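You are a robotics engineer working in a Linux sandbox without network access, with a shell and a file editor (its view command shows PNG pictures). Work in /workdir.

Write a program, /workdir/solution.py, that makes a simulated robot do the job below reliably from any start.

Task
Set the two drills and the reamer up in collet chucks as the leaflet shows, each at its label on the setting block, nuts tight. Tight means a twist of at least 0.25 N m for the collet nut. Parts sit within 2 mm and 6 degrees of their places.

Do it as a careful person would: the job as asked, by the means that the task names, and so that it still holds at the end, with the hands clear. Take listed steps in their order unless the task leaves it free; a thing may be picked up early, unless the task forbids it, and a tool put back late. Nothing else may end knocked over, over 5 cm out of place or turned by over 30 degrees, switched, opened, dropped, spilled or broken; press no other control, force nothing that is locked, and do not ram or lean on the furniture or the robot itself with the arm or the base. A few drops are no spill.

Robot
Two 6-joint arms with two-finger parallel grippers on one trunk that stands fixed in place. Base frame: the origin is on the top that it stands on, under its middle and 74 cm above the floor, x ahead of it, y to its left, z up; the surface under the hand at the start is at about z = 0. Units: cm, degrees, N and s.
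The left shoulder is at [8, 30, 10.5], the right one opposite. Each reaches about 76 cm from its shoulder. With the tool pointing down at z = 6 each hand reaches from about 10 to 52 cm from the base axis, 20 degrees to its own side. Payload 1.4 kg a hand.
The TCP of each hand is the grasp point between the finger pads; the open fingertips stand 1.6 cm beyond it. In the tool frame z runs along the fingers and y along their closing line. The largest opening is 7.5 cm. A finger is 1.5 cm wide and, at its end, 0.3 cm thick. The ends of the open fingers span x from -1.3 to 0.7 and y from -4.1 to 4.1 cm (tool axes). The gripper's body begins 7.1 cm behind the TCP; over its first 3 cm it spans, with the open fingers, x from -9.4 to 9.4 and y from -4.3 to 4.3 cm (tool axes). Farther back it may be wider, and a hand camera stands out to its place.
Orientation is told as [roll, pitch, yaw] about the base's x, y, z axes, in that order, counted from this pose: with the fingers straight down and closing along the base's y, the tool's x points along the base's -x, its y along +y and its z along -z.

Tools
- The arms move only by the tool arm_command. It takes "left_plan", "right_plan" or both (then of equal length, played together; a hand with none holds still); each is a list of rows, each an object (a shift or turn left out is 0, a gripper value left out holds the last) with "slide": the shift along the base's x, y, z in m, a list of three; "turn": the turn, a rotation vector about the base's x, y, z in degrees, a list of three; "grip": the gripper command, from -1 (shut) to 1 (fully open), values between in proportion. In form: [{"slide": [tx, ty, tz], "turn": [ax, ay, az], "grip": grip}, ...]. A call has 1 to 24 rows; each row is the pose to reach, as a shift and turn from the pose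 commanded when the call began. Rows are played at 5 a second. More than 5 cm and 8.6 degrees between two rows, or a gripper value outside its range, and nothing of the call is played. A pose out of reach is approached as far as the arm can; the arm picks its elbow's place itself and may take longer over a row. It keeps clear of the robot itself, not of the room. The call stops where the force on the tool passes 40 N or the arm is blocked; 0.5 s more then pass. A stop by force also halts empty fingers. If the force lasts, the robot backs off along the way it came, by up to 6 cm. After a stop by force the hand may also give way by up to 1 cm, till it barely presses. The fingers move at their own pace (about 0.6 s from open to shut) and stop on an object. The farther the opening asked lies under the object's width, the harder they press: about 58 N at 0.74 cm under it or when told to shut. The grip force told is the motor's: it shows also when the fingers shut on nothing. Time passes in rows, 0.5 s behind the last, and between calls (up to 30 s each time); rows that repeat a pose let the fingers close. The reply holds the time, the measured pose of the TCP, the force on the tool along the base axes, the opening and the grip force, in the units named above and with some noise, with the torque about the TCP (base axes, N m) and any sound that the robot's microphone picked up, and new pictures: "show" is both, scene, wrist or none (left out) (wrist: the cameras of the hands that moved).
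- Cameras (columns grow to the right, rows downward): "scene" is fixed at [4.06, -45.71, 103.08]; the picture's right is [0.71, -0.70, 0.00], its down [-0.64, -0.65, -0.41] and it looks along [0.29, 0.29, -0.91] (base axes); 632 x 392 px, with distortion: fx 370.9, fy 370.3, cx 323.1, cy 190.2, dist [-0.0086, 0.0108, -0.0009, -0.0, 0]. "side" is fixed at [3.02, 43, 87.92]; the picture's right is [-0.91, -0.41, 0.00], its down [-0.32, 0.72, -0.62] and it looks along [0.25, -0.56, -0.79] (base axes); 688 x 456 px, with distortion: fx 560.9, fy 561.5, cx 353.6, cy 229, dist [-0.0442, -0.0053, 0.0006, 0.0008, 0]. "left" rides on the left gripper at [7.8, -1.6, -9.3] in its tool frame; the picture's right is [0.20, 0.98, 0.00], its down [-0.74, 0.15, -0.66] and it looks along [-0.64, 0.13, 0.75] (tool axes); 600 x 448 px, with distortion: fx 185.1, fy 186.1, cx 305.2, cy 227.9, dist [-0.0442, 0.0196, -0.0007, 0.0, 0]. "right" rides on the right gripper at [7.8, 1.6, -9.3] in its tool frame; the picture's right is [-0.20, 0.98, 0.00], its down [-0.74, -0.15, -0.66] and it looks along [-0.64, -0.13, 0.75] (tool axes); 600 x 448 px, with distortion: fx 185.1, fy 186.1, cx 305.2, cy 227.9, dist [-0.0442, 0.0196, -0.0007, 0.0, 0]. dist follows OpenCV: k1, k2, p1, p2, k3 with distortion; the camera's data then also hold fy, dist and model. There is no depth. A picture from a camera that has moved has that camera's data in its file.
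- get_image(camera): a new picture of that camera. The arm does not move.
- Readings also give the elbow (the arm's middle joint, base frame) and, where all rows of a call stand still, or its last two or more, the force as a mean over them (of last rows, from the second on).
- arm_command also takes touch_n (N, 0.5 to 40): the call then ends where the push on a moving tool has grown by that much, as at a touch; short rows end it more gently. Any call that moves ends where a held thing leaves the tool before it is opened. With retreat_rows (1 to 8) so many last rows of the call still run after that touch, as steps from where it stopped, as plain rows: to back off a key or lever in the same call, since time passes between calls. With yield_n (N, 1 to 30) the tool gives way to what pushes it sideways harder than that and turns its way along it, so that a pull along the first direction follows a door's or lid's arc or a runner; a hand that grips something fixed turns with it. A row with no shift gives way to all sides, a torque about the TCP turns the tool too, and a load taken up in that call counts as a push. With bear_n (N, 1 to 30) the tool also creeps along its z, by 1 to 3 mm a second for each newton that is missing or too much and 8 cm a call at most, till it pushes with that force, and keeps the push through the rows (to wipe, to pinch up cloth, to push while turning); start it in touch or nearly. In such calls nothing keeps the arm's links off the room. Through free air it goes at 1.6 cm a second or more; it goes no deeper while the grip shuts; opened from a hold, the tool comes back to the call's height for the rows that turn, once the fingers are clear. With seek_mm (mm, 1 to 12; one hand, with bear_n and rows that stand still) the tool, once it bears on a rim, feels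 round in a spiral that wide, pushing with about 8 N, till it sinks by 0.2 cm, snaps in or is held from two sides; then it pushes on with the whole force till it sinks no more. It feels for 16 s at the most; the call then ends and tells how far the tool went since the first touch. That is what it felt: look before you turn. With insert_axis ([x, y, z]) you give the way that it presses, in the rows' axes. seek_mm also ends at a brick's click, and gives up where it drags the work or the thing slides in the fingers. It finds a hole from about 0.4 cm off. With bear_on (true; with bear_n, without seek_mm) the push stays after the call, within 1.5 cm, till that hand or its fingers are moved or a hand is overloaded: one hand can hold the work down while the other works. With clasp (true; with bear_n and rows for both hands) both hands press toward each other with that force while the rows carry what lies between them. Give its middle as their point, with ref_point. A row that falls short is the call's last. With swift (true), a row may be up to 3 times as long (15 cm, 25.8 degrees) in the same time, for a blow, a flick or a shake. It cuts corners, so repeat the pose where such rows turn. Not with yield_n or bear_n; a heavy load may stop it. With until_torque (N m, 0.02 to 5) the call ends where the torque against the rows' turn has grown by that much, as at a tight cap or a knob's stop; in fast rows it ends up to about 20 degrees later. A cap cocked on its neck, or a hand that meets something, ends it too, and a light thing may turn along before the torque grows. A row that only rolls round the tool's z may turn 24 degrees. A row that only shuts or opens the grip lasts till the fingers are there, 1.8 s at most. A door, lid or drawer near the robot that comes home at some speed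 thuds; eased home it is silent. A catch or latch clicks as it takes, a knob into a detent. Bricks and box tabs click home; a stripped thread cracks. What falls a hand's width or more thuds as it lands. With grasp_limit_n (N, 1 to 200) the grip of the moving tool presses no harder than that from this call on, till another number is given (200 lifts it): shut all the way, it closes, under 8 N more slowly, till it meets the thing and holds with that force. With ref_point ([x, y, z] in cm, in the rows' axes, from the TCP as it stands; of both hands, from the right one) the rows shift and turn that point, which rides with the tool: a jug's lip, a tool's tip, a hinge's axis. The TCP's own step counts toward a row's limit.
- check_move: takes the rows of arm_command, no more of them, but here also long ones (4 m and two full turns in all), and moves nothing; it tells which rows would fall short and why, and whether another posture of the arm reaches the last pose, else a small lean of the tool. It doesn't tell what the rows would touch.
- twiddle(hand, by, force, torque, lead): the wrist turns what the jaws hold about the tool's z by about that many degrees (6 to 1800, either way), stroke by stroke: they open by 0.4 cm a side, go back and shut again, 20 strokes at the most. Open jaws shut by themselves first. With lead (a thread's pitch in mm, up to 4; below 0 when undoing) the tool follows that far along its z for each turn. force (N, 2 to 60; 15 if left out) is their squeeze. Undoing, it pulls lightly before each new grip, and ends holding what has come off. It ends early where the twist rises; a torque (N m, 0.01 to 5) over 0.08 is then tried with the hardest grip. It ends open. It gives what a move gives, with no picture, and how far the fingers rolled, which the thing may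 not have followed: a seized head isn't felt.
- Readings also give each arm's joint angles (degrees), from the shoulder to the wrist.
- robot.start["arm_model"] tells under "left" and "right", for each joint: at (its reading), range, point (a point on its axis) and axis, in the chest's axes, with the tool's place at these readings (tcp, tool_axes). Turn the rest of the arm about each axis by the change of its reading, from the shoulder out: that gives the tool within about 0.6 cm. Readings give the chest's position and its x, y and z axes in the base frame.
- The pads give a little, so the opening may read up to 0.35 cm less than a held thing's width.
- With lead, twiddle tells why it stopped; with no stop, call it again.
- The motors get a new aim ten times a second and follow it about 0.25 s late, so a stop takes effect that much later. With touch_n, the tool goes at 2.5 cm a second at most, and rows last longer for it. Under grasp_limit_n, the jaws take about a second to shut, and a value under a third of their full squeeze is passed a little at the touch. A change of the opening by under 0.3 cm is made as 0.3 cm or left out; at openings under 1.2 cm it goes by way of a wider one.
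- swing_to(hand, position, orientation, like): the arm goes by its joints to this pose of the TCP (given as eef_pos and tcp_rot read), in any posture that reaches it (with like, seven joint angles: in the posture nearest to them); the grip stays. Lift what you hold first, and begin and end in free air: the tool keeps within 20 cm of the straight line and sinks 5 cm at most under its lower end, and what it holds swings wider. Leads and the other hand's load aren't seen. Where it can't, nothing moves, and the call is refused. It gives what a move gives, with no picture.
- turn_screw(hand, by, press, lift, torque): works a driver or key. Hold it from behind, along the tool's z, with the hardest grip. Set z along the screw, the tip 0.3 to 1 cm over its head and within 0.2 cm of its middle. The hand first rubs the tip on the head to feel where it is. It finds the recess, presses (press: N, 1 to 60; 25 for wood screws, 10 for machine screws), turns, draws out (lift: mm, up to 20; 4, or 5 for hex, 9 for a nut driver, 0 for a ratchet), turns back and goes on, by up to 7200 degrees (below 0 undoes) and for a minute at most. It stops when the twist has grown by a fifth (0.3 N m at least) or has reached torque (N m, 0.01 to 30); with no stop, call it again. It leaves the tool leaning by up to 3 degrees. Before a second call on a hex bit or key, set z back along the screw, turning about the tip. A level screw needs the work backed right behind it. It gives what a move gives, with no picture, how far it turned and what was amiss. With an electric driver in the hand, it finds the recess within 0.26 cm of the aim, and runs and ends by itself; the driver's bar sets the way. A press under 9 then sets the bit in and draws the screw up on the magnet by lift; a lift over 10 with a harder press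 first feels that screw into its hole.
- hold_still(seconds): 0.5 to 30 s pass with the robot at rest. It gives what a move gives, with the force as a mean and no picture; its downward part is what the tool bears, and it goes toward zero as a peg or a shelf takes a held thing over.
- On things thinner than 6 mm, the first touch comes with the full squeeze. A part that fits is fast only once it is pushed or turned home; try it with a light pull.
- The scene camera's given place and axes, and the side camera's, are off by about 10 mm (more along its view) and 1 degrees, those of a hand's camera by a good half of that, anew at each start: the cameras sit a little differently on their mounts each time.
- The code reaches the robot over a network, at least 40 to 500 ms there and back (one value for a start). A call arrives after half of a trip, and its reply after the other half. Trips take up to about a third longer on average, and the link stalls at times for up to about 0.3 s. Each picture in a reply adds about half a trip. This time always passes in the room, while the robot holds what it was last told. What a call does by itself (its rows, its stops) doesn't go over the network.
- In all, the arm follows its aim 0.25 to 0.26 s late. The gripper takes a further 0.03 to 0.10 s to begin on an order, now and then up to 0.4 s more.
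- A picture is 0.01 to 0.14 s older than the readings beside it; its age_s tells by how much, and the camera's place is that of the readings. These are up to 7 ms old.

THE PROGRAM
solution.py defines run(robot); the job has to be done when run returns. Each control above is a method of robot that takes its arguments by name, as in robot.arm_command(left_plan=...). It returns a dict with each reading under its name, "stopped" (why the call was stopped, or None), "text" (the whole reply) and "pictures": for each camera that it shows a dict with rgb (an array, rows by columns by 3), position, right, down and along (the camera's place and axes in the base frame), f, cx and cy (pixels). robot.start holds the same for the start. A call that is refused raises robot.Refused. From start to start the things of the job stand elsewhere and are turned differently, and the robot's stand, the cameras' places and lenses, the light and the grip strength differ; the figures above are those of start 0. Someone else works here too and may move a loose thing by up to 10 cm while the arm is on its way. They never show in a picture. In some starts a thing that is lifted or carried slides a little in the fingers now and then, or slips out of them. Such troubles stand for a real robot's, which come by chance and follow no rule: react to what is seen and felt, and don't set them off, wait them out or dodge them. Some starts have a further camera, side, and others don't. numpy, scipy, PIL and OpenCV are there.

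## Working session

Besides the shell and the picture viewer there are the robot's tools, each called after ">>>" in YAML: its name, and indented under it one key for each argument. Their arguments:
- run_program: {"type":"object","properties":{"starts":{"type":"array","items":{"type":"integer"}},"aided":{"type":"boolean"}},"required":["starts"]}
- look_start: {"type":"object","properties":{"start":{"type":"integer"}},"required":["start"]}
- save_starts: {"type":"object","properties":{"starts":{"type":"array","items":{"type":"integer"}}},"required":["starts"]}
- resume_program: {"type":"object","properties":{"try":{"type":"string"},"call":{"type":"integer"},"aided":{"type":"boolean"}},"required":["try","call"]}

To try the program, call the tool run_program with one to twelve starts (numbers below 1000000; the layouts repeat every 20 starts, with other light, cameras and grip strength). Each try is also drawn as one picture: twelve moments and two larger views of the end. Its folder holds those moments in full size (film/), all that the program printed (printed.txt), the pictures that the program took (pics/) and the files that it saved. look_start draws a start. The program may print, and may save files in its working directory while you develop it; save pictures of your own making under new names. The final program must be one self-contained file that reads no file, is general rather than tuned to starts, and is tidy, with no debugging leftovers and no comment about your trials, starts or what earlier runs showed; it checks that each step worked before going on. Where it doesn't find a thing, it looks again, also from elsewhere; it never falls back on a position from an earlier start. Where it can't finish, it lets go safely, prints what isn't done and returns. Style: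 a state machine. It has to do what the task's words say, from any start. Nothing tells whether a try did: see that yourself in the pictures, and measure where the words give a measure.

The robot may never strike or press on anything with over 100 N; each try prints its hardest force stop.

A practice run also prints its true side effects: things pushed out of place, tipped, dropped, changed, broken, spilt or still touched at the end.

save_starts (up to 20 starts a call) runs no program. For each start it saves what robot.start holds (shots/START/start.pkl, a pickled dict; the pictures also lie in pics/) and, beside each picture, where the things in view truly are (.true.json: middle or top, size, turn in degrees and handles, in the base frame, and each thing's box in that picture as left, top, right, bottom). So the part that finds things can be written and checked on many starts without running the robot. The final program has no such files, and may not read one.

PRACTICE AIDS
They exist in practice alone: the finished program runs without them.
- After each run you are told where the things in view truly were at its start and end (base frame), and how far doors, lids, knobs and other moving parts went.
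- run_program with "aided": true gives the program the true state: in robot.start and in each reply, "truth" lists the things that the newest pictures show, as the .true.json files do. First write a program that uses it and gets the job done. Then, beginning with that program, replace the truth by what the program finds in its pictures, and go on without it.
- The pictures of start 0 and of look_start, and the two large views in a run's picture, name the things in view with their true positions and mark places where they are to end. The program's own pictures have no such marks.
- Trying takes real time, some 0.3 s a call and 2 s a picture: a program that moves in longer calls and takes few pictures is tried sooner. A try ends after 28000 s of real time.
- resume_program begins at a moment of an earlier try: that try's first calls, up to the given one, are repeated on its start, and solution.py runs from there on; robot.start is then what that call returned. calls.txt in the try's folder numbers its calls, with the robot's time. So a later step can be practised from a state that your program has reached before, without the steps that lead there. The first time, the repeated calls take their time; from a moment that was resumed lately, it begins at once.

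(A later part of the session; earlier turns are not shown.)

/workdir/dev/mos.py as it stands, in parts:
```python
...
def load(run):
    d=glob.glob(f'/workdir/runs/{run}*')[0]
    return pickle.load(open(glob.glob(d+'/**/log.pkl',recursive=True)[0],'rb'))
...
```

```bash
cd /workdir && ls -la . src dev runs && cat src/10_geometry.py src/20_shapes.py
```

```text
.:
total 48
drwxr-xr-x  9 agent agent 4096 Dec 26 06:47 .
drwxr-xr-x 22 root  root  4096 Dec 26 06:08 ..
drwxr-xr-x  2 agent agent 4096 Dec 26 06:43 dev
drwxr-xr-x  2 agent agent 4096 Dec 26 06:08 pics
drwxr-xr-x  7 agent agent 4096 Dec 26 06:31 runs
drwxr-xr-x 37 agent agent 4096 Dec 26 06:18 shots
-rw-r--r--  1 agent agent 6793 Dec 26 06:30 solution.py
drwxr-xr-x  2 agent agent 4096 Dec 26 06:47 src
drwxr-xr-x  3 agent agent 4096 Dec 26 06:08 start0
drwxr-xr-x  2 agent agent 4096 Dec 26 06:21 v

dev:
total 236
drwxr-xr-x 2 agent agent   4096 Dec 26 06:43 .
drwxr-xr-x 9 agent agent   4096 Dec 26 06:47 ..
-rw-r--r-- 1 agent agent  10411 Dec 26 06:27 ba.py
-rw-r--r-- 1 agent agent   1057 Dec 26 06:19 e1.py
-rw-r--r-- 1 agent agent   1677 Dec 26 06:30 e2.py
-rw-r--r-- 1 agent agent    827 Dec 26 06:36 g1.pkl
-rw-r--r-- 1 agent agent   4625 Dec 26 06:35 g1.py
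-rw-r--r-- 1 agent agent   2671 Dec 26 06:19 harness.py
-rw-r--r-- 1 agent agent   2445 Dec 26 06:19 kin.py
-rw-r--r-- 1 agent agent   1290 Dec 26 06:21 mos.py
-rw-r--r-- 1 agent agent   1359 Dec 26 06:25 t1.py
-rw-r--r-- 1 agent agent   5307 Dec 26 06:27 t2.pkl
-rw-r--r-- 1 agent agent   1031 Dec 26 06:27 t2.py
-rw-r--r-- 1 agent agent   8448 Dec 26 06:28 t3.pkl
-rw-r--r-- 1 agent agent   2048 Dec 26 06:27 t3.py
-rw-r--r-- 1 agent agent    847 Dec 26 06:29 t4.py
-rw-r--r-- 1 agent agent    461 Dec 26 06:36 t5.py
-rw-r--r-- 1 agent agent 132971 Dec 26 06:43 t6.pkl
-rw-r--r-- 1 agent agent   2865 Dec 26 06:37 t6.py
-rw-r--r-- 1 agent agent   1194 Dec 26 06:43 t7.py
-rw-r--r-- 1 agent agent   1784 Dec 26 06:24 vis0.py

runs:
total 28
drwxr-xr-x 7 agent agent 4096 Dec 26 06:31 .
drwxr-xr-x 9 agent agent 4096 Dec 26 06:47 ..
drwxr-xr-x 4 agent agent 4096 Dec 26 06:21 003_start0
drwxr-xr-x 4 agent agent 4096 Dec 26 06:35 004_start1
drwxr-xr-x 4 agent agent 4096 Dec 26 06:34 004_start10
drwxr-xr-x 4 agent agent 4096 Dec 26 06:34 004_start4
drwxr-xr-x 4 agent agent 4096 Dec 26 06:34 004_start8

src:
total 48
drwxr-xr-x 2 agent agent 4096 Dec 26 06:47 .
drwxr-xr-x 9 agent agent 4096 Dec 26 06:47 ..
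-rw-r--r-- 1 agent agent 7042 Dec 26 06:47 10_geometry.py
-rw-r--r-- 1 agent agent 9474 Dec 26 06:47 20_shapes.py
-rw-r--r-- 1 agent agent 8520 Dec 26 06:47 30_vision.py
-rw-r--r-- 1 agent agent 4706 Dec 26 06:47 40_belief.py
import itertools
from dataclasses import dataclass

import cv2
import numpy as np
from scipy.spatial import ConvexHull

# ---------------------------------------------------------------- geometry (cm)

X, Y, Z = np.eye(3)
DEG = np.pi / 180
DOWN = np.diag([-1.0, 1.0, -1.0])


def vec(*values):
    return np.array(values, float)


def norm(v):
    return float(np.linalg.norm(v))


def unit(v):
    return v / max(norm(v), 1e-12)


def cross(a, b):
    return vec(a[1] * b[2] - a[2] * b[1], a[2] * b[0] - a[0] * b[2], a[0] * b[1] - a[1] * b[0])


def skew(v):
    return np.array([[0, -v[2], v[1]], [v[2], 0, -v[0]], [-v[1], v[0], 0]])


def rotation(vector):
    return cv2.Rodrigues(np.array(vector, float))[0]


def rotation_vector(R):
    sine = vec(R[2, 1] - R[1, 2], R[0, 2] - R[2, 0], R[1, 0] - R[0, 1]) / 2
    cosine = (np.trace(R) - 1) / 2
    if cosine < -0.99:
        return cv2.Rodrigues(np.array(R))[0].ravel()
    return unit(sine) * np.arctan2(norm(sine), cosine)


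def about(axis, degrees):
    return rotation(axis * degrees * DEG)


def turning(a, b):
    """The least rotation that takes direction a to direction b."""
    normal = cross(a, b)
    return rotation(unit(normal) * np.arctan2(norm(normal), a @ b))


def angle(a, b):
    return np.arctan2(norm(cross(a, b)), a @ b) / DEG


def bearing(v):
    return np.arctan2(v[1], v[0]) / DEG


def wrap(degrees, period=360):
    return (degrees + period / 2) % period - period / 2


class Pose:
    """A rigid placement: rotation R and position p."""
    __slots__ = ('p', 'R')

    def __init__(self, p=(0, 0, 0), R=None):
        self.p = np.array(p, float)
        self.R = np.eye(3) if R is None else R

    def __matmul__(self, other):
        if isinstance(other, Pose):
            return Pose(self.p + self.R @ other.p, self.R @ other.R)
        return np.asarray(other, float) @ self.R.T + self.p

    @property
    def inverse(self):
        return Pose(-self.p @ self.R, self.R.T)

    @property
    def axis(self):
        return self.R[:, 2]

    def local(self, points):
        return (points - self.p) @ self.R

    def shifted(self, shift):
        return Pose(self.p + shift, self.R)

    def turned(self, R, centre):
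        return Pose(centre + R @ (self.p - centre), R @ self.R)

    def nudged(self, twist):
        """Moved by a small shift and turn, both given in its own axes."""
        return Pose(self.p + self.R @ twist[:3], self.R @ rotation(twist[3:]))

    def toward(self, other, share):
        turn = rotation_vector(other.R @ self.R.T)
        return Pose(self.p + (other.p - self.p) * share, rotation(turn * share) @ self.R)

    def gap(self, other):
        """Distance and angle to another pose."""
        return norm(other.p - self.p), norm(rotation_vector(other.R @ self.R.T)) / DEG

    def twists(self):
        """Matrix taking a twist in its own axes to a twist about the origin."""
        matrix = np.zeros((6, 6))
        matrix[:3, :3] = matrix[3:, 3:] = self.R
        matrix[:3, 3:] = skew(self.p) @ self.R
        return matrix


class Solid:
    """The convex hull of some corners."""

    def __init__(self, corners):
        self.corners = np.array(corners, float)
        self.planes = np.unique(ConvexHull(self.corners).equations.round(4), axis=0)

    @classmethod
    def box(cls, xs, ys, zs):
        return cls(list(itertools.product(xs, ys, zs)))

    @classmethod
    def cone(cls, r0, z0, r1, z1, sides=16):
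        turns = np.arange(sides) * 2 * np.pi / sides
        return cls([(r * np.cos(a), r * np.sin(a), z) for r, z in ((r0, z0), (r1, z1)) for a in turns])

    def distance(self, points):
        return (points @ self.planes[:, :3].T + self.planes[:, 3]).max(-1)

    def hides(self, eye, points, grow):
        """Which points cannot be seen from the eye for this solid."""
        near = self.planes[:, :3] @ eye + self.planes[:, 3] - grow
        far = points @ self.planes[:, :3].T + self.planes[:, 3] - grow
        share = near / np.where(near == far, 1e-9, near - far)
        enter = np.where((near > 0) & (far <= 0), share, 0).max(1)
        leave = np.where((near <= 0) & (far > 0), share, 1).min(1)
        return ~((near > 0) & (far > 0)).any(1) & (enter < leave)

    def cloud(self, spacing):
        """Points spread over its surface."""
        points = [self.corners]
        for a, b, c in self.corners[ConvexHull(self.corners).simplices]:
            n = int(max(norm(b - a), norm(c - a), norm(c - b)) / spacing * 2) + 1
            points.append([a + (b - a) * i / n + (c - a) * j / n
                           for i in range(n + 1) for j in range(n + 1 - i)])
        points = np.vstack(points)
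        return points[np.unique(np.round(points / spacing), axis=0, return_index=True)[1]]


# ---------------------------------------------------------------- the arms' build

SIDES = {'left': 1.0, 'right': -1.0}
UPPER_ARM, FOREARM, WRIST_DROP = 26.4, vec(24.5, 0, 6.0), 7.4
WRIST_TO_TCP = vec(4.4, 0, 16.63)
JOINT_MIN = vec(-148, -88, 2, -88, 2, -118)
JOINT_MAX = vec(173, 118, 175, 88, 178, 118)


def foot(side):
    return vec(6, 30 * side, 0)


def chain(side, q):
    """The tool's pose at these joint angles, and each joint's place and axis."""
    R = about(Z, -side * q[0])
    shoulder = foot(side) + R @ vec(2, 0, 10.5)
    hinge = R[:, 1]
    R = R @ about(Y, q[1])
    elbow = shoulder + R[:, 2] * UPPER_ARM
    R = R @ about(Y, q[2] - 90)
    knuckle = elbow + R @ FOREARM
    R = R @ about(Y, q[3] - 90)
    wrist, lean = knuckle - R[:, 2] * WRIST_DROP, side * R[:, 0]
    R = R @ about(X, side * (q[4] - 90)) @ about(Z, side * q[5]) @ DOWN
    places = np.array([foot(side), shoulder, elbow, knuckle, wrist, wrist])
    axes = np.array([-side * Z, hinge, hinge, hinge, lean, -side * R[:, 2]])
    return Pose(wrist + R @ WRIST_TO_TCP, R), places, axes


def joints_for(side, tool):
    """The joint angles for a tool pose, or None beyond the arm's length."""
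    wrist = tool.p - tool.R @ WRIST_TO_TCP - foot(side)
    swing = bearing(wrist)
    M = about(Z, -swing) @ tool.R @ DOWN
    pitch = np.arctan2(M[0, 2], M[2, 2])
    out = np.hypot(wrist[0], wrist[1]) - 2 + WRIST_DROP * np.sin(pitch)
    up = wrist[2] - 10.5 + WRIST_DROP * np.cos(pitch)
    fore = norm(FOREARM)
    cosine = (out * out + up * up - UPPER_ARM ** 2 - fore ** 2) / (2 * UPPER_ARM * fore)
    if abs(cosine) > 1:
        return None
    bend = np.arccos(cosine)
    shoulder = np.arctan2(out, up) - np.arctan2(fore * np.sin(bend), UPPER_ARM + fore * cosine)
    elbow = bend + np.arctan2(FOREARM[2], FOREARM[0])
    lean = -np.arcsin(np.clip(M[1, 2], -1, 1))
    roll = np.arctan2(M[1, 0], M[1, 1])
    return vec(-side * swing * DEG, shoulder, elbow, pitch + np.pi - shoulder - elbow,
               np.pi / 2 + side * lean, side * roll) / DEG


def slack(q):
    """Degrees left before a joint's stop, a stretched elbow or a folded wrist."""
    if q is None:
        return -180.0
    return min((q - JOINT_MIN).min(), (JOINT_MAX - q).min(), (q[2] - 25) / 2, 72 - abs(q[4] - 90))


# ---------------------------------------------------------------- what things look like
# An outline is a list of rows: a point, the direction of the edge there (the inside lies
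# to its left), and how the colour changes outward (zeros: in any way).

ANY = (0, 0, 0)
DARK = (0.58, 0.58, 0.58)
LIGHT = (-0.58, -0.58, -0.58)
FADES = {'red': (-0.5, 0.6, 0.6), 'blue': (0.8, 0.5, -0.3), 'yellow': (-0.45, -0.1, 0.89)}


def line(a, b, count, change=ANY, trim=0.08):
    a, b = np.array(a, float), np.array(b, float)
    shares = np.linspace(trim, 1 - trim, count)[:, None]
    return np.hstack([a + (b - a) * shares, np.tile(np.r_[unit(b - a), change], (count, 1))])


def ring(radius, z, count, change=ANY, centre=(0, 0), span=(0, 360)):
    a = (span[0] + (span[1] - span[0]) * (np.arange(count) + 0.5) / count) * DEG
    return np.c_[centre[0] + radius * np.cos(a), centre[1] + radius * np.sin(a), z + 0 * a,
                 -np.sin(a), np.cos(a), 0 * a, np.tile(change, (count, 1))]


def polygon(corners, spacing, change=ANY, trim=0.08):
    corners = np.array(corners, float)
    return np.vstack([line(a, b, int(norm(b - a) / spacing) + 2, change, trim)
                      for a, b in zip(corners, np.roll(corners, -1, 0))])


def rectangle(xs, ys, z, spacing, change=ANY, trim=0.08):
    corners = [(xs[0], ys[0], z), (xs[1], ys[0], z), (xs[1], ys[1], z), (xs[0], ys[1], z)]
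    return polygon(corners, spacing, change, trim)


def flanks(eye, r0, z0, r1, z1, count, change=ANY):
    """The two sides of a cone's silhouette."""
    cosine = (r0 + (r1 - r0) / (z1 - z0) * (eye[2] - z0)) / max(np.hypot(eye[0], eye[1]), 1e-6)
    if abs(cosine) > 0.95:
        return np.zeros((0, 9))
    sides = []
    for sign in (1, -1):
        a = np.arctan2(eye[1], eye[0]) + sign * np.arccos(cosine)
        ends = [(r * np.cos(a), r * np.sin(a), z) for r, z in ((r0, z0), (r1, z1))]
        sides.append(line(*ends[::sign], count, change, 0.12))
    return np.vstack(sides)


class Shape:
    """Solids, fixed edges and round flanks; z is the axis and the origin is at the bottom."""

    def __init__(self, solids, edges, cones=(), rims=()):
        self.solids, self.cones = solids, cones
        self.edges = np.vstack(edges)
        self.rims = np.vstack(rims) if rims else np.zeros((0, 9))
        self.corners = np.vstack([solid.corners for solid in solids])
        self.centre = (self.corners.min(0) + self.corners.max(0)) / 2
        self.reach = np.linalg.norm(self.corners - self.centre, axis=1).max()
        self.height = self.corners[:, 2].max()
        self.cloud = np.vstack([solid.cloud(0.6 if self.reach < 16 else 1.5) for solid in solids])

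    def outline(self, eye):
        """Rims count only where they are silhouette: the side faces one way, the end the other."""
        outward = np.cross(self.rims[:, 3:6], Z)
        sight = eye - self.rims[:, :3]
        upward = np.where(self.rims[:, 2] > self.rims[:, 2].mean(), 1, -1) if len(self.rims) else 1
        end_seen = sight[:, 2] * upward > 0
        rims = self.rims[((outward * sight).sum(1) > 0) != end_seen].copy()
        rims[eye[2] < rims[:, 2], 3:6] *= -1
        return np.vstack([self.edges, rims] + [flanks(eye, *cone) for cone in self.cones])


SOCKET_PITCH, BLOCK_TOP = 8.5, 4.8
COLOURS = ('red', 'blue', 'yellow')
SHANK, CHUCK_LENGTH, COLLET_LENGTH, TOOL_LENGTH, NUT_HEIGHT = 4.0, 9.0, 3.5, 10.5, 2.5


def square_centre(k):
    return vec((k - 1) * SOCKET_PITCH - 3.02, -3.94, BLOCK_TOP)


class BlockShape(Shape):
    RAILS, RAIL_TOP = ((-2.92, -2.22), (2.22, 2.92)), 5.6

    def __init__(self):
        xs, ys = (-13, 13), (-4.95, 3.35)
        solids = [Solid.box(xs, ys, (0, BLOCK_TOP)), Solid.box((-16.2, 16.2), (-2.6, 1.6), (0, 1.2))]
        solids += [Solid.box((-12.8, 12.8), rail, (BLOCK_TOP, self.RAIL_TOP)) for rail in self.RAILS]
        edges = [rectangle(xs, ys, BLOCK_TOP, 1.0)]
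        for k, colour in enumerate(COLOURS):
            x, y, z = square_centre(k)
            edges.append(ring(1.02, z, 14, centre=((k - 1) * SOCKET_PITCH, 0)))
            edges.append(rectangle((x - 0.75, x + 0.75), (y - 0.82, y + 0.82), z, 0.6, FADES[colour], 0.2))
        super().__init__(solids, edges)

    def outline(self, eye):
        rails = []
        for front, back in self.RAILS:
            low = BLOCK_TOP if eye[1] < front else self.RAIL_TOP
            high = BLOCK_TOP if eye[1] > back else self.RAIL_TOP
            rails += [line((-12.8, front, low), (12.8, front, low), 22, DARK, 0.03),
                      line((12.8, back, high), (-12.8, back, high), 22, DARK, 0.03)]
        return np.vstack([self.edges] + rails)


def chuck_shape():
    half = np.arcsin(2.1 / 2.5) / DEG
    x, top = 2.5 * np.cos(half * DEG), 5.5
    arcs = ((-half, half), (180 - half, 180 + half))
    rim = [(2.5 * np.cos(a * DEG), 2.5 * np.sin(a * DEG)) for arc in arcs for a in np.linspace(*arc, 7)]
    solids = [Solid.cone(0.9, 0, 0.9, SHANK), Solid([(*xy, z) for xy in rim for z in (SHANK, top)]),
              Solid.cone(1.6, top, 1.56, CHUCK_LENGTH)]
    rims = [ring(2.5, z, 11, DARK, span=arc) for z in (SHANK, top) for arc in arcs]
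    rims += [line((s * x, s * 2.1, z), (-s * x, s * 2.1, z), 5, DARK) for z in (SHANK, top) for s in (1, -1)]
    edges = [ring(0.88, 0, 12), ring(1.55, CHUCK_LENGTH, 22), ring(1.24, CHUCK_LENGTH, 18),
             ring(1.6, top, 16, LIGHT)]
    return Shape(solids, edges, [(0.9, 0, 0.9, SHANK, 7), (1.6, top, 1.57, CHUCK_LENGTH, 7)], rims)


def collet_shape(bore):
    solids = [Solid.cone(0.87, 0, 1.27, 3.1), Solid.cone(1.28, 3.1, 1.13, COLLET_LENGTH)]
    edges = [ring(1.13, COLLET_LENGTH, 18), ring(bore + 0.11, COLLET_LENGTH, 12), ring(1.28, 3.13, 18),
             ring(0.87, 0, 10)]
    return Shape(solids, edges, [(0.87, 0, 1.27, 3.1, 5)])


def tool_shape(radius):
    return Shape([Solid.cone(radius, 0, radius, TOOL_LENGTH, 8)], [ring(radius, 0, 8)],
                 [(radius, 0, radius, 5.5, 12), (radius, 5.5, radius, 10, 8)])


def nut_shape():
    return Shape([Solid.cone(2.03, 0, 2.03, NUT_HEIGHT - 0.15)], [ring(0.84, NUT_HEIGHT, 14)],
                 [(2.02, 0, 2.02, 2.35, 5, DARK)], [ring(2.02, 0, 30, DARK), ring(2.02, 2.35, 30)])


def chuck_stand_shape():
    xs, ys = (-11, 11), (-3.5, 3.5)
    edges = [rectangle(xs, ys, 4.6, 1.0), rectangle(xs, ys, 0, 1.5)]
    edges += [ring(1.06, 4.6, 12, DARK, (x, 0)) for x in (-7.74, 0, 7.74)]
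    return Shape([Solid.box(xs, ys, (0, 4.6))], edges)


def tool_stand_shape():
    xs = (-9.5, 9.5)
    edges = [rectangle(xs, (0, 5.5), 3.4, 1.2), rectangle(xs, (-5.5, 0), 1.53, 1.2)]
    edges += [ring(1.08, 1.53, 12, DARK, (x, -3)) for x in (-6.2, 0, 6.2)]
    return Shape([Solid.box(xs, (0, 5.5), (0, 3.4)), Solid.box(xs, (-5.5, 5.5), (0, 1.53))], edges)


BLOCK, CHUCK, NUT = BlockShape(), chuck_shape(), nut_shape()
CHUCK_STAND, TOOL_STAND = chuck_stand_shape(), tool_stand_shape()
TOOL_RADII = (0.6, 0.4, 0.5)
COLLETS = [collet_shape(radius) for radius in TOOL_RADII]
TOOLS = [tool_shape(radius) for radius in TOOL_RADII]


class HandShape:
    """The gripper in the tool frame; the left one mirrors the right."""
    # Finger (-1 or 1), the ends of a silhouette edge, points on it, least opening that shows it.
    EDGES = ((-1, (0.77, -2.0, -4.64), (0.77, -0.68, -1.47), 10, 0),
             (-1, (0.75, -0.54, -0.72), (0.76, -0.21, 1.08), 5, 0),
             (-1, (0.63, -2.29, -6.51), (0.65, -2.27, -5.1), 5, 0),
             (-1, (-1.15, -0.01, 0.71), (-4.85, -0.23, -3.4), 10, 3),
             (-1, (0.61, -0.07, 1.42), (0.5, -0.05, 1.48), 2, 3),
             (1, (0.74, 0.19, 1.08), (0.73, 0.52, -0.73), 5, 0),
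             (1, (0.75, 0.67, -1.48), (0.77, 2.39, -5.66), 12, 0),
             (1, (-6.05, 0.22, -4.68), (-1.1, -0.1, 0.71), 10, 6),
             (1, (0.6, -0.05, 1.42), (0.7, 0.1, 1.35), 2, 3),
             (1, (0.0, 2.29, -6.27), (-3.0, 2.32, -6.25), 6, 6))
    TIP = Solid([(0.75, 0, 1.55), (0.75, 0.2, 1.55), (-0.4, 0, 1.55), (-0.4, 0.2, 1.55),
                 (0.75, 0, -1.1), (0.75, 0.6, -1.1), (-2.8, 0, -1.1), (-2.8, 0.6, -1.1)])
    ROOT = Solid([(0.75, 0, -1.1), (0.75, 0.6, -1.1), (-2.8, 0, -1.1), (-2.8, 0.6, -1.1),
                  (0.75, 2.4, -5.3), (-6.6, 2.4, -5.3), (-6.6, 0, -5.3),
                  (0.75, 0, -7.2), (0.75, 2.4, -7.2), (-8, 0, -7.2), (-8, 2.4, -7.2)])
    BODY = (Solid.box((-9.5, 0.8), (-4.4, 4.4), (-10.2, -6.3)), Solid.box((-7.5, -1.3), (-3.1, 3.1), (-20, -10)))

    def __init__(self, side):
        self.mirror = vec(1, -side, 1)
        self.width = 7.5
        self.centre = vec(0, 0, -2)

    def outline(self, eye):
        rows = []
        for finger, a, b, count, least in self.EDGES:
            if self.width >= least:
                ends = (np.array([b, a]) + finger * self.width / 2 * Y) * self.mirror
                rows.append(line(*ends[::int(self.mirror[1])], count, DARK, 0))
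        return np.vstack(rows)

    @staticmethod
    def folded(points, width):
        """Tool-frame points as seen from the nearer finger."""
        return np.c_[points[:, 0], np.abs(points[:, 1]) - width / 2, points[:, 2]]

    def hides(self, eye, points, grow):
        hidden = np.any([solid.hides(eye, points, grow) for solid in self.BODY], 0)
        for finger in (1, -1):
            flip, shift = vec(1, finger, 1), self.width / 2 * Y
            for solid in (self.TIP, self.ROOT):
                hidden |= solid.hides(eye * flip - shift, points * flip - shift, grow)
        return hidden
```

```bash
cd /workdir && cat src/30_vision.py src/40_belief.py dev/harness.py dev/mos.py
```

```text
# ---------------------------------------------------------------- pictures

class View:
    """One picture with its lens."""

    def __init__(self, camera, picture):
        self.camera = camera
        self.image = np.asarray(picture['rgb'], np.float32)
        self.image = self.image * (110 / max(np.percentile(self.image.max(2), 60), 20))
        self.size = vec(self.image.shape[1], self.image.shape[0])
        self.focal = vec(picture['f'], picture.get('fy', picture['f']))
        self.middle = vec(picture['cx'], picture['cy'])
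        self.dist = np.array(picture.get('dist', np.zeros(5)), float)
        self.blurs = {0: self.image}

    def blurred(self, sigma):
        if sigma not in self.blurs:
            self.blurs[sigma] = cv2.GaussianBlur(self.image, (0, 0), sigma)
        return self.blurs[sigma]

    def pixels(self, points):
        """Where points given in the camera's frame appear."""
        depth = np.maximum(points[..., 2], 0.01)
        x, y = np.clip(points[..., 0] / depth, -4, 4), np.clip(points[..., 1] / depth, -4, 4)
        k1, k2, p1, p2, k3 = self.dist
        r = x * x + y * y
        bent = np.minimum(r, 4.5)
        scale = 1 + bent * (k1 + bent * (k2 + bent * k3))
        return np.stack([x * scale + 2 * p1 * x * y + p2 * (r + 2 * x * x),
                         y * scale + p1 * (r + 2 * y * y) + 2 * p2 * x * y], -1) * self.focal + self.middle

    def frames(self, points, border=4):
        """Which points given in the camera's frame fall inside the picture."""
        uv = self.pixels(points)
        ahead = (points[..., 2] > 2) & (np.abs(points[..., :2]).max(-1) < 2 * points[..., 2])
        return ahead & (uv > border).all(-1) & (uv < self.size - 1 - border).all(-1)

    def rays(self, uv):
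        matrix = np.array([[self.focal[0], 0, self.middle[0]], [0, self.focal[1], self.middle[1]], [0, 0, 1]])
        flat = cv2.undistortPointsIter(np.asarray(uv, float).reshape(-1, 1, 2), matrix, self.dist,
                                       None, None, (3, 30, 1e-5))[:, 0]
        return np.c_[flat, np.ones(len(flat))]


def sample(image, uv):
    """The image's values at any array of pixel places."""
    flat = np.asarray(uv, np.float32).reshape(-1, 2)
    grid = np.resize(flat, (len(flat) // 1024 + 1, 1024, 2))
    values = cv2.remap(image, grid, None, cv2.INTER_LINEAR, borderMode=cv2.BORDER_REPLICATE)
    return values.reshape(-1, *image.shape[2:])[:len(flat)].reshape(uv.shape[:-1] + image.shape[2:])


def contrast(step, change):
    """How well colour steps across edges agree with the expected change."""
    signed = np.maximum(np.einsum('...c,...c', step, change), 0)
    return np.where(change.any(-1), signed, np.sqrt(np.einsum('...c,...c', step, step)))


@dataclass
class Fit:
    """A shape laid over a picture."""
    pose: Pose                 # of the shape, in the camera's frame
    offset: np.ndarray         # from the expected pose, in units of its uncertainty
    information: np.ndarray    # what the edges tell about that offset
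    support: float             # the share of its outline that lies on edges
    length: float              # of the outline in view, in pixels

    @property
    def merit(self):
        return self.support - 0.004 * self.offset @ self.offset


class Aligner:
    """Fits a shape's outline to a picture, starting from an uncertain pose."""

    def __init__(self, view, shape, pose, spread, hidden):
        self.view, self.shape, self.pose, self.spread, self.hidden = view, shape, pose, spread, hidden

    def placed(self, offset):
        return self.pose.nudged(self.spread @ offset)

    def seen_edges(self, pose):
        edges = self.shape.outline(pose.local(np.zeros(3)))
        edges = edges[self.view.frames(pose @ edges[:, :3])]
        return edges[~self.hidden(pose, edges[:, :3])] if len(edges) else edges

    def project(self, pose, edges):
        """Pixels, outward normals, pixels per cm along the edge, and pixel motion per offset."""
        steps = np.concatenate([np.zeros((1, len(edges), 3)), edges[None, :, 3:6],
                                np.broadcast_to(np.eye(3)[:, None], (3, len(edges), 3))])
        uv = self.view.pixels(pose @ (edges[:, :3] + 0.01 * steps))
        along, slide = (uv[1] - uv[0]) * 100, (uv[2:] - uv[0]).transpose(1, 2, 0) * 100
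        scale = np.linalg.norm(along, axis=1) + 1e-9
        normals = np.c_[-along[:, 1], along[:, 0]] / scale[:, None]
        motion = np.concatenate([slide, np.cross(edges[:, None, :3], slide)], 2) @ self.spread
        return uv[0], normals, scale, motion

    def search(self, edges, doubt, keep):
        """The most promising offsets, by sampling from coarse to fine."""
        edges = edges[::len(edges) // 130 + 1]
        uv, normals, _, motion = self.project(self.pose, edges)
        across = np.einsum('nk,nkj->nj', normals, motion)
        rng = np.random.default_rng(0)
        offsets = rng.standard_normal((int(np.clip(30 * doubt ** 2, 200, 2500)), 6)) * 1.3
        offsets[0] = 0
        for blur in [b for b in (3, 2) if doubt > 2 * b] + [1.2, 1.2]:
            places = uv + np.einsum('nkj,sj->snk', motion, offsets)
            image = self.view.blurred(blur)
            step = contrast(sample(image, places + normals * blur) - sample(image, places - normals * blur),
                            edges[:, 6:])
            score = (step / (step + 10)).mean(1) - 0.003 * (offsets ** 2).sum(1)
            best = []
            for i in np.argsort(-score)[:300]:
                if all(np.abs(across @ (offsets[i] - other)).mean() > 0.6 * blur for other in best):
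                    best.append(offsets[i])
                    if len(best) == 10:
                        break
            local = np.linalg.cholesky(np.linalg.inv(np.eye(6) + across.T @ across / len(uv) / (0.5 * blur) ** 2))
            offsets = np.vstack([best, np.repeat(best, 50, 0) + rng.standard_normal((50 * len(best), 6)) @ local.T])
        return best[:keep]

    def nearest_edges(self, uv, normals, change, sigma):
        """For each point the distance to the likeliest edge along its normal, and that edge's weight."""
        reach = int(max(5 * sigma, 5)) + 2
        steps = np.arange(-reach, reach + 1) * 0.5
        places = uv[:, None] + steps[:, None] * normals[:, None]
        along = (normals[:, ::-1] * (1, -1))[:, None]
        profile = sample(self.view.image, np.stack([places - along, places, places + along])).mean(0)
        slope = contrast(profile[:, 2:] - profile[:, :-2], change[:, None])
        before, peak, after, steps = slope[:, :-2], slope[:, 1:-1], slope[:, 2:], steps[2:-2]
        score = ((peak >= before) & (peak > after)) * peak / (peak + 12) * np.exp(-0.5 * (steps / sigma) ** 2)
        at = np.arange(len(uv)), score.argmax(1)
        before, peak, after = before[at], peak[at], after[at]
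        distance = steps[at[1]] + np.clip(0.25 * (before - after) / np.minimum(before - 2 * peak + after, -1e-6), -1, 1)
        return distance, (score[at] > 0) * peak ** 2 / (peak ** 2 + 40)

    def refine(self, offset, sigmas):
        edges = self.seen_edges(self.placed(offset))
        if len(edges) < 8:
            return None
        for sigma in sigmas:
            uv, normals, _, motion = self.project(self.placed(offset), edges)
            distance, weight = self.nearest_edges(uv, normals, edges[:, 6:], sigma)
            gaps = np.linalg.norm(np.diff(uv, axis=0), axis=1)
            span = np.minimum(np.minimum(np.r_[gaps, 6], np.r_[6, gaps]), 6) + 0.01
            weight = weight / (1 + (distance / (0.7 * sigma)) ** 2) ** 2
            trust = weight * span / max(12, span.sum() / 40) / 0.25 ** 2
            across = np.einsum('nk,nkj->nj', normals, motion)
            information = across.T @ (across * trust[:, None])
            offset = offset + np.linalg.solve(information + np.eye(6), across.T @ (trust * distance) - offset)
        return Fit(self.placed(offset), offset, information, (weight @ span) / span.sum(), span.sum())

    def run(self, tries=3):
        edges = self.seen_edges(self.pose)
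        if len(edges) < 8:
            return None
        _, normals, _, motion = self.project(self.pose, edges)
        doubt = np.sqrt((np.einsum('nk,nkj->nj', normals, motion) ** 2).sum(1).mean())
        starts = self.search(edges, doubt, tries) if doubt > 1.0 else [np.zeros(6)]
        fits = [self.refine(start, (2, 1.5, 1.2, 1, 1)) for start in starts]
        return max(filter(None, fits), key=lambda fit: fit.merit, default=None)


# ---------------------------------------------------------------- what is believed about the cell

def spread_of(shift, turn):
    """Standard deviations of a pose: cm and degrees, one number or three each."""
    return np.r_[np.broadcast_to(shift, 3), np.broadcast_to(turn, 3) * DEG]


class Filter:
    """One Kalman filter over the errors of the arms, the cameras and every thing's pose."""

    def __init__(self):
        self.covariance = np.zeros((0, 0))
        self.members = []

    def enrol(self, member, deviations):
        start = len(self.covariance)
        member.slot = slice(start, start + len(deviations))
        self.covariance = np.pad(self.covariance, (0, len(deviations)))
        self.members.append(member)
        self.reset(member.slot, deviations)

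    def reset(self, slot, deviations, kept=0.0):
        self.covariance[slot] *= kept
        self.covariance[:, slot] *= kept
        self.loosen(slot, np.asarray(deviations) * np.sqrt(1 - kept * kept))

    def loosen(self, slot, deviations):
        self.covariance[slot, slot] += np.diag(np.square(deviations))

    def blank(self):
        return np.zeros((6, len(self.covariance)))

    def spread(self, jacobian):
        return np.linalg.cholesky(jacobian @ self.covariance @ jacobian.T + np.diag([1e-6] * 3 + [1e-8] * 3))

    def absorb(self, jacobian, spread, fit):
        gain = np.linalg.solve(spread, jacobian @ self.covariance).T
        correction = gain @ fit.offset
        self.covariance -= gain @ (np.eye(6) - np.linalg.inv(np.eye(6) + fit.information)) @ gain.T
        for member in self.members:
            member.correct(correction[member.slot])


class Thing:
    """A rigid thing, placed in the base frame or carried by an arm."""

    def __init__(self, kalman, name, shape, pose, deviations):
        self.kalman, self.name, self.shape = kalman, name, shape
        self.placement, self.carrier = pose, None
        kalman.enrol(self, deviations)

    @property
    def pose(self):
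        return self.carrier.pose @ self.placement if self.carrier else self.placement

    @property
    def centre(self):
        return self.pose @ self.shape.centre

    def put(self, placement, deviations, carrier=None):
        self.placement, self.carrier = placement, carrier
        self.kalman.reset(self.slot, deviations)

    def correct(self, twist):
        self.placement = self.placement.nudged(twist)

    def jacobian(self):
        matrix = self.carrier.jacobian() if self.carrier else self.kalman.blank()
        matrix[:, self.slot] = self.pose.twists()
        return matrix


class Linkage:
    """Where a hand truly is, given its joint readings: a shifted foot, offsets, sag and play."""
    SAG = vec(0, 0.3, 0, -0.35, -0.3, -0.08)
    SAG_FREE = vec(0, 0, 100, 70, 90, 0)
    PLAY = vec(0.13, 0.1, 0.1, 0.14, 0.14, 0.16)

    def __init__(self, kalman, side):
        self.kalman, self.side = kalman, side
        self.errors = np.r_[np.zeros(12), self.SAG, np.zeros(6)]
        self.q = self.pose = None
        kalman.enrol(self, np.r_[spread_of((0.7, 0.5, 0.25), (0.4, 0.7, 0.3)),
                                 0.7, 0.7, 0.7, 1.6, 1.6, 1.6, np.full(6, 0.15), self.PLAY])

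    def solve(self, q):
        e = self.errors
        tool, places, axes = chain(self.side, q + e[6:12] + e[12:18] * (q - self.SAG_FREE) * DEG + e[18:])
        base = Pose(foot(self.side) + e[:3], rotation(e[3:6])) @ Pose(-foot(self.side))
        return base @ tool, base @ places, axes @ base.R.T

    def move_to(self, q):
        if self.q is not None and np.abs(q - self.q).max() > 0.05:
            kept = 0.8 * np.exp(-np.abs(q - self.q).max() / 20)
            self.errors[18:] *= kept
            self.kalman.reset(slice(self.slot.stop - 6, self.slot.stop), self.PLAY, kept)
        self.q = q
        self.correct(0)

    def correct(self, step):
        self.errors += step
        self.pose, self.places, self.axes = self.solve(self.q)

    def jacobian(self):
        joints = np.vstack([np.cross(self.places, self.axes).T, self.axes.T]) * DEG
        matrix = self.kalman.blank()
        matrix[:, self.slot] = np.hstack([Pose(foot(self.side)).twists(), joints,
                                          joints * (self.q - self.SAG_FREE) * DEG, joints])
        return matrix

    def joints_for(self, tool):
        """The joint readings at which the hand truly has this pose, or None."""
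        e = self.errors
        base = Pose(foot(self.side) + e[:3], rotation(e[3:6])) @ Pose(-foot(self.side))
        q = joints_for(self.side, base.inverse @ tool)
        if q is None:
            return None
        return q - e[6:12] - e[12:18] * (q - e[6:12] - self.SAG_FREE) * DEG - e[18:]


import pickle, time
class Rec:
    def __init__(self, robot):
        self._r = robot; self.log = [('start', {}, robot.start)]; self.start = robot.start; self.Refused = robot.Refused
    def __getattr__(self, name):
        f = getattr(self._r, name)
        def call(**kw):
            out = f(**kw); self.log.append((name, kw, out)); return out
        return call
    def save(self):
        pickle.dump(self.log, open('log.pkl', 'wb'))
class XArm:
    def __init__(self, robot, hand):
        self.r = robot; self.h = hand; self.read(robot.start); self.cp, self.cR = self.p.copy(), self.R.copy(); self.g = 1.0
    def read(self, o):
        self.o = o; self.p = np.array(o[self.h + '_eef_pos']); self.R = from_rpy(o[self.h + '_tcp_rot']); self.w = o[self.h + '_width']
        self.F = np.array(o[self.h + '_contact_force']); self.T = np.array(o[self.h + '_wrist_torque'])
    def rows(self, poses, grip=None, **kw):
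        rows = [{'slide': ((p - self.cp) / 100).tolist(), 'turn': np.degrees(rvec(R @ self.cR.T)).tolist()} for p, R in poses]
        if grip is not None:
            self.g = grip
            for r in rows: r['grip'] = grip
        o = self.r.arm_command(**{self.h + '_plan': rows}, **kw); self.read(o)
        self.cp, self.cR = poses[-1][0].copy(), poses[-1][1].copy()
        if o['stopped']:
            print('STOPPED', o['stopped']); self.cp, self.cR = self.p.copy(), self.R.copy()
        return o
    def go(self, p, R=None, grip=None, step=3.0, hold=0, **kw):
        p = np.array(p, float); R = self.cR if R is None else R
        v = rvec(R @ self.cR.T)
        n = int(max(1, np.ceil(np.linalg.norm(p - self.cp) / step), np.ceil(np.degrees(np.linalg.norm(v)) / 8)))
        poses = [(self.cp + (p - self.cp) * (i / n), rotv(v * i / n) @ self.cR) for i in range(1, n + 1)] + [(p, R)] * hold
        m = min(margin(ik(self.h, *x)) for x in poses)
        if m < 0: print('WARN margin', m)
        show = kw.pop('show', None)
        while poses:
            part, poses = poses[:24], poses[24:]
            o = self.rows(part, grip, **kw, **({'show': show} if show and not poses else {}))
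            if o['stopped']: break
        print(len(self.r.log) - 1, self.h, 't', o['time'], 'cmd', p.round(2), 'err', (self.p - p).round(2), np.degrees(rvec(self.R @ R.T)).round(1), 'F', self.F, 'T', self.T, 'w', self.w)
        return o
def radial(hand, p, tilt=0, yaw=0, lean=0):
    az = np.degrees(np.arctan2(p[1] - 30 * SIDE[hand], p[0] - 6))
    return rz(az) @ ry(-tilt) @ rx(lean) @ rz(yaw) @ DOWN
def run(robot):
    np.set_printoptions(precision=2, suppress=True, linewidth=200)
    r = Rec(robot)
    try: main(r)
    finally: r.save()
import sys,pickle,cv2,numpy as np,glob
def load(run):
    d=glob.glob(f'/workdir/runs/{run}*')[0]
    return pickle.load(open(glob.glob(d+'/**/log.pkl',recursive=True)[0],'rb'))
def pics(log):
    return {(i,c):p for i,(n,k,o) in enumerate(log) for c,p in (o.get('pictures') or {}).items()}
def sheet(ims,cols,out):
    h=max(i.shape[0] for i in ims); w=max(i.shape[1] for i in ims)
    ims=[cv2.copyMakeBorder(i,0,h-i.shape[0],0,w-i.shape[1],0) for i in ims]
    while len(ims)%cols: ims.append(ims[0]*0)
    cv2.imwrite(out,np.vstack([np.hstack(ims[i:i+cols]) for i in range(0,len(ims),cols)]))
if __name__=='__main__':
    P=pics(load(sys.argv[1])); cols=int(sys.argv[2]); k=float(sys.argv[3]); ims=[]
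    for a in sys.argv[4:]:
        f=a.split(':'); i=int(f[0].rstrip('lrsd')); cam={'l':'left','r':'right','s':'scene','d':'side'}.get(f[0][-1])
        p=[v for (j,c),v in P.items() if j==i and (cam is None or c==cam)][0]
        im=p['rgb'][:,:,::-1].copy()
        if len(f)>1: x0,y0,x1,y1=map(int,f[1].split(',')); im=im[y0:y1,x0:x1]
        kk=float(f[2]) if len(f)>2 else k
        im=cv2.resize(im,None,fx=kk,fy=kk,interpolation=cv2.INTER_CUBIC if kk>1 else cv2.INTER_AREA); cv2.putText(im,f[0],(3,18),0,0.6,(0,255,255),2); ims.append(im)
    sheet(ims,cols,'/workdir/v/o.png')
```

View /workdir/start0/pics/000_scene.png

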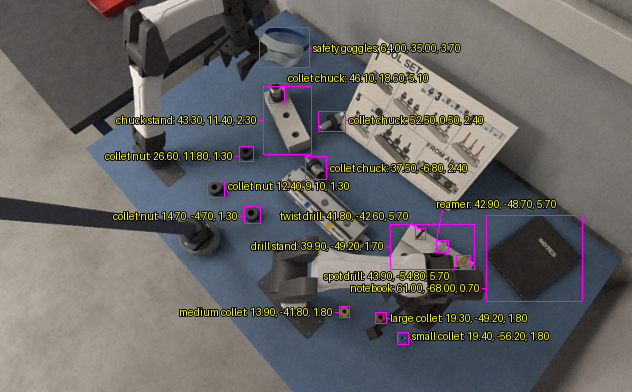

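```bash
cd /workdir && ls start0/pics shots/5/pics && python3 -c "
import json
for t in json.load(open('shots/5/pics/000_scene.true.json')): print(t)
" | cut -c1-260; python3 dev/mos.py 004_start8 4 0.75 1r 3r 5r 7r 9r 11r 13r 15r 17r 19r 21r 23r 2>&1 | tail -1; python3 - <<'E'
import sys; sys.path.insert(0,'dev')
from mos import *
L=load('004_start8')
print([(i,n,list(o['pictures'])) for i,(n,k,o) in enumerate(L)])
print(L[3][2]['text'])
E
```

```text
shots/5/pics:
000_left.json
000_left.png
000_left.true.json
000_right.json
000_right.png
000_right.true.json
000_scene.json
000_scene.png
000_scene.true.json
000_side.json
000_side.png
000_side.true.json

start0/pics:
000_left.json
000_left.png
000_right.json
000_right.png
000_scene.json
000_scene.png
000_side.json
000_side.png
time_s
things
[(0, 'start', ['scene', 'right', 'left', 'side']), (1, 'arm_command', ['right']), (2, 'arm_command', ['right']), (3, 'arm_command', ['right']), (4, 'arm_command', ['right']), (5, 'arm_command', ['right']), (6, 'arm_command', ['right']), (7, 'arm_command', ['right']), (8, 'arm_command', ['right']), (9, 'arm_command', ['right']), (10, 'arm_command', ['right']), (11, 'arm_command', ['right']), (12, 'arm_command', ['right']), (13, 'arm_command', ['right']), (14, 'arm_command', ['right']), (15, 'arm_command', ['right']), (16, 'arm_command', ['right']), (17, 'arm_command', ['right']), (18, 'arm_command', ['right']), (19, 'arm_command', ['right']), (20, 'arm_command', ['right']), (21, 'arm_command', ['right']), (22, 'arm_command', ['right']), (23, 'arm_command', ['right']), (24, 'arm_command', ['right']), (25, 'arm_command', ['right']), (26, 'arm_command', ['left']), (27, 'arm_command', ['left']), (28, 'arm_command', ['left']), (29, 'arm_command', ['left']), (30, 'arm_command', ['left']), (31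, 'arm_command', ['left']), (32, 'arm_command', ['left']), (33, 'arm_command', ['left']), (34, 'arm_command', ['left']), (35, 'arm_command', ['left']), (36, 'arm_command', ['left']), (37, 'arm_command', ['left']), (38, 'arm_command', ['left']), (39, 'arm_command', ['left']), (40, 'arm_command', ['left']), (41, 'arm_command', ['left']), (42, 'arm_command', ['left']), (43, 'arm_command', ['left']), (44, 'arm_command', ['left']), (45, 'arm_command', ['left']), (46, 'arm_command', ['left']), (47, 'arm_command', ['left']), (48, 'arm_command', ['left']), (49, 'arm_command', ['left']), (50, 'arm_command', ['left']), (51, 'get_image', ['scene']), (52, 'get_image', ['side'])]
time: 8.6
left_eef_pos: [39.93, 29.76, 12.22]
left_tcp_rot: [-0.2, -0.3, 0.1]
left_contact_force: [-0.1, -0.9, 0.4]
left_mean force: [0.01, -0.26, -0.22]
left_wrist_torque: [0.03, 0.0, 0.04]
left_width: 7.5
left_grip_force: 0.0
left_joint angles: [0.3, 24.7, 0.0, 75.1, 79.9, 89.8, 0.3]
left_elbow: [19.0, 29.89, 34.5]
right_eef_pos: [23.54, -37.39, 23.56]
right_tcp_rot: [-28.5, -5.8, 53.1]
right_contact_force: [-0.1, 0.2, -1.0]
right_mean force: [0.25, 0.49, 0.24]
right_wrist_torque: [0.03, -0.02, -0.01]
right_width: 3.81
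right_grip_force: 0.2
right_joint angles: [-1.4, -32.9, 0.0, 107.0, 79.1, 101.8, -55.9]
right_elbow: [-6.3, -29.69, 32.71]
right joints allow a turn about the tool's z of: [200.0, -60.0]
chest position: [-0.01, 0.0, 10.51]
chest axes: [[1.0, 0.0, 0.0], [0.0, 1.0, 0.0], [0.0, 0.0, 1.0]]
```

```bash
cd /workdir && python3 - <<'E'
import sys; sys.path.insert(0,'dev')
from mos import *
L=load('003_start0')
print([(i,list(o['pictures'])) for i,(n,k,o) in enumerate(L)])
E
python3 dev/mos.py 004_start8 3 0.9 1r 5r 9r 13r 17r 21r 27l 33l 51s
```

```text
[(0, ['scene', 'right', 'left', 'side']), (1, []), (2, ['right']), (3, ['right']), (4, ['right']), (5, ['right']), (6, ['right']), (7, ['right']), (8, ['right']), (9, ['right']), (10, ['right']), (11, ['right']), (12, ['right']), (13, ['right']), (14, ['right']), (15, ['right']), (16, ['right']), (17, ['right']), (18, ['right']), (19, ['right']), (20, ['right']), (21, ['right']), (22, ['right']), (23, ['right']), (24, ['right']), (25, ['left']), (26, ['left']), (27, ['left']), (28, ['left']), (29, ['left']), (30, ['left']), (31, ['scene', 'left'])]
```

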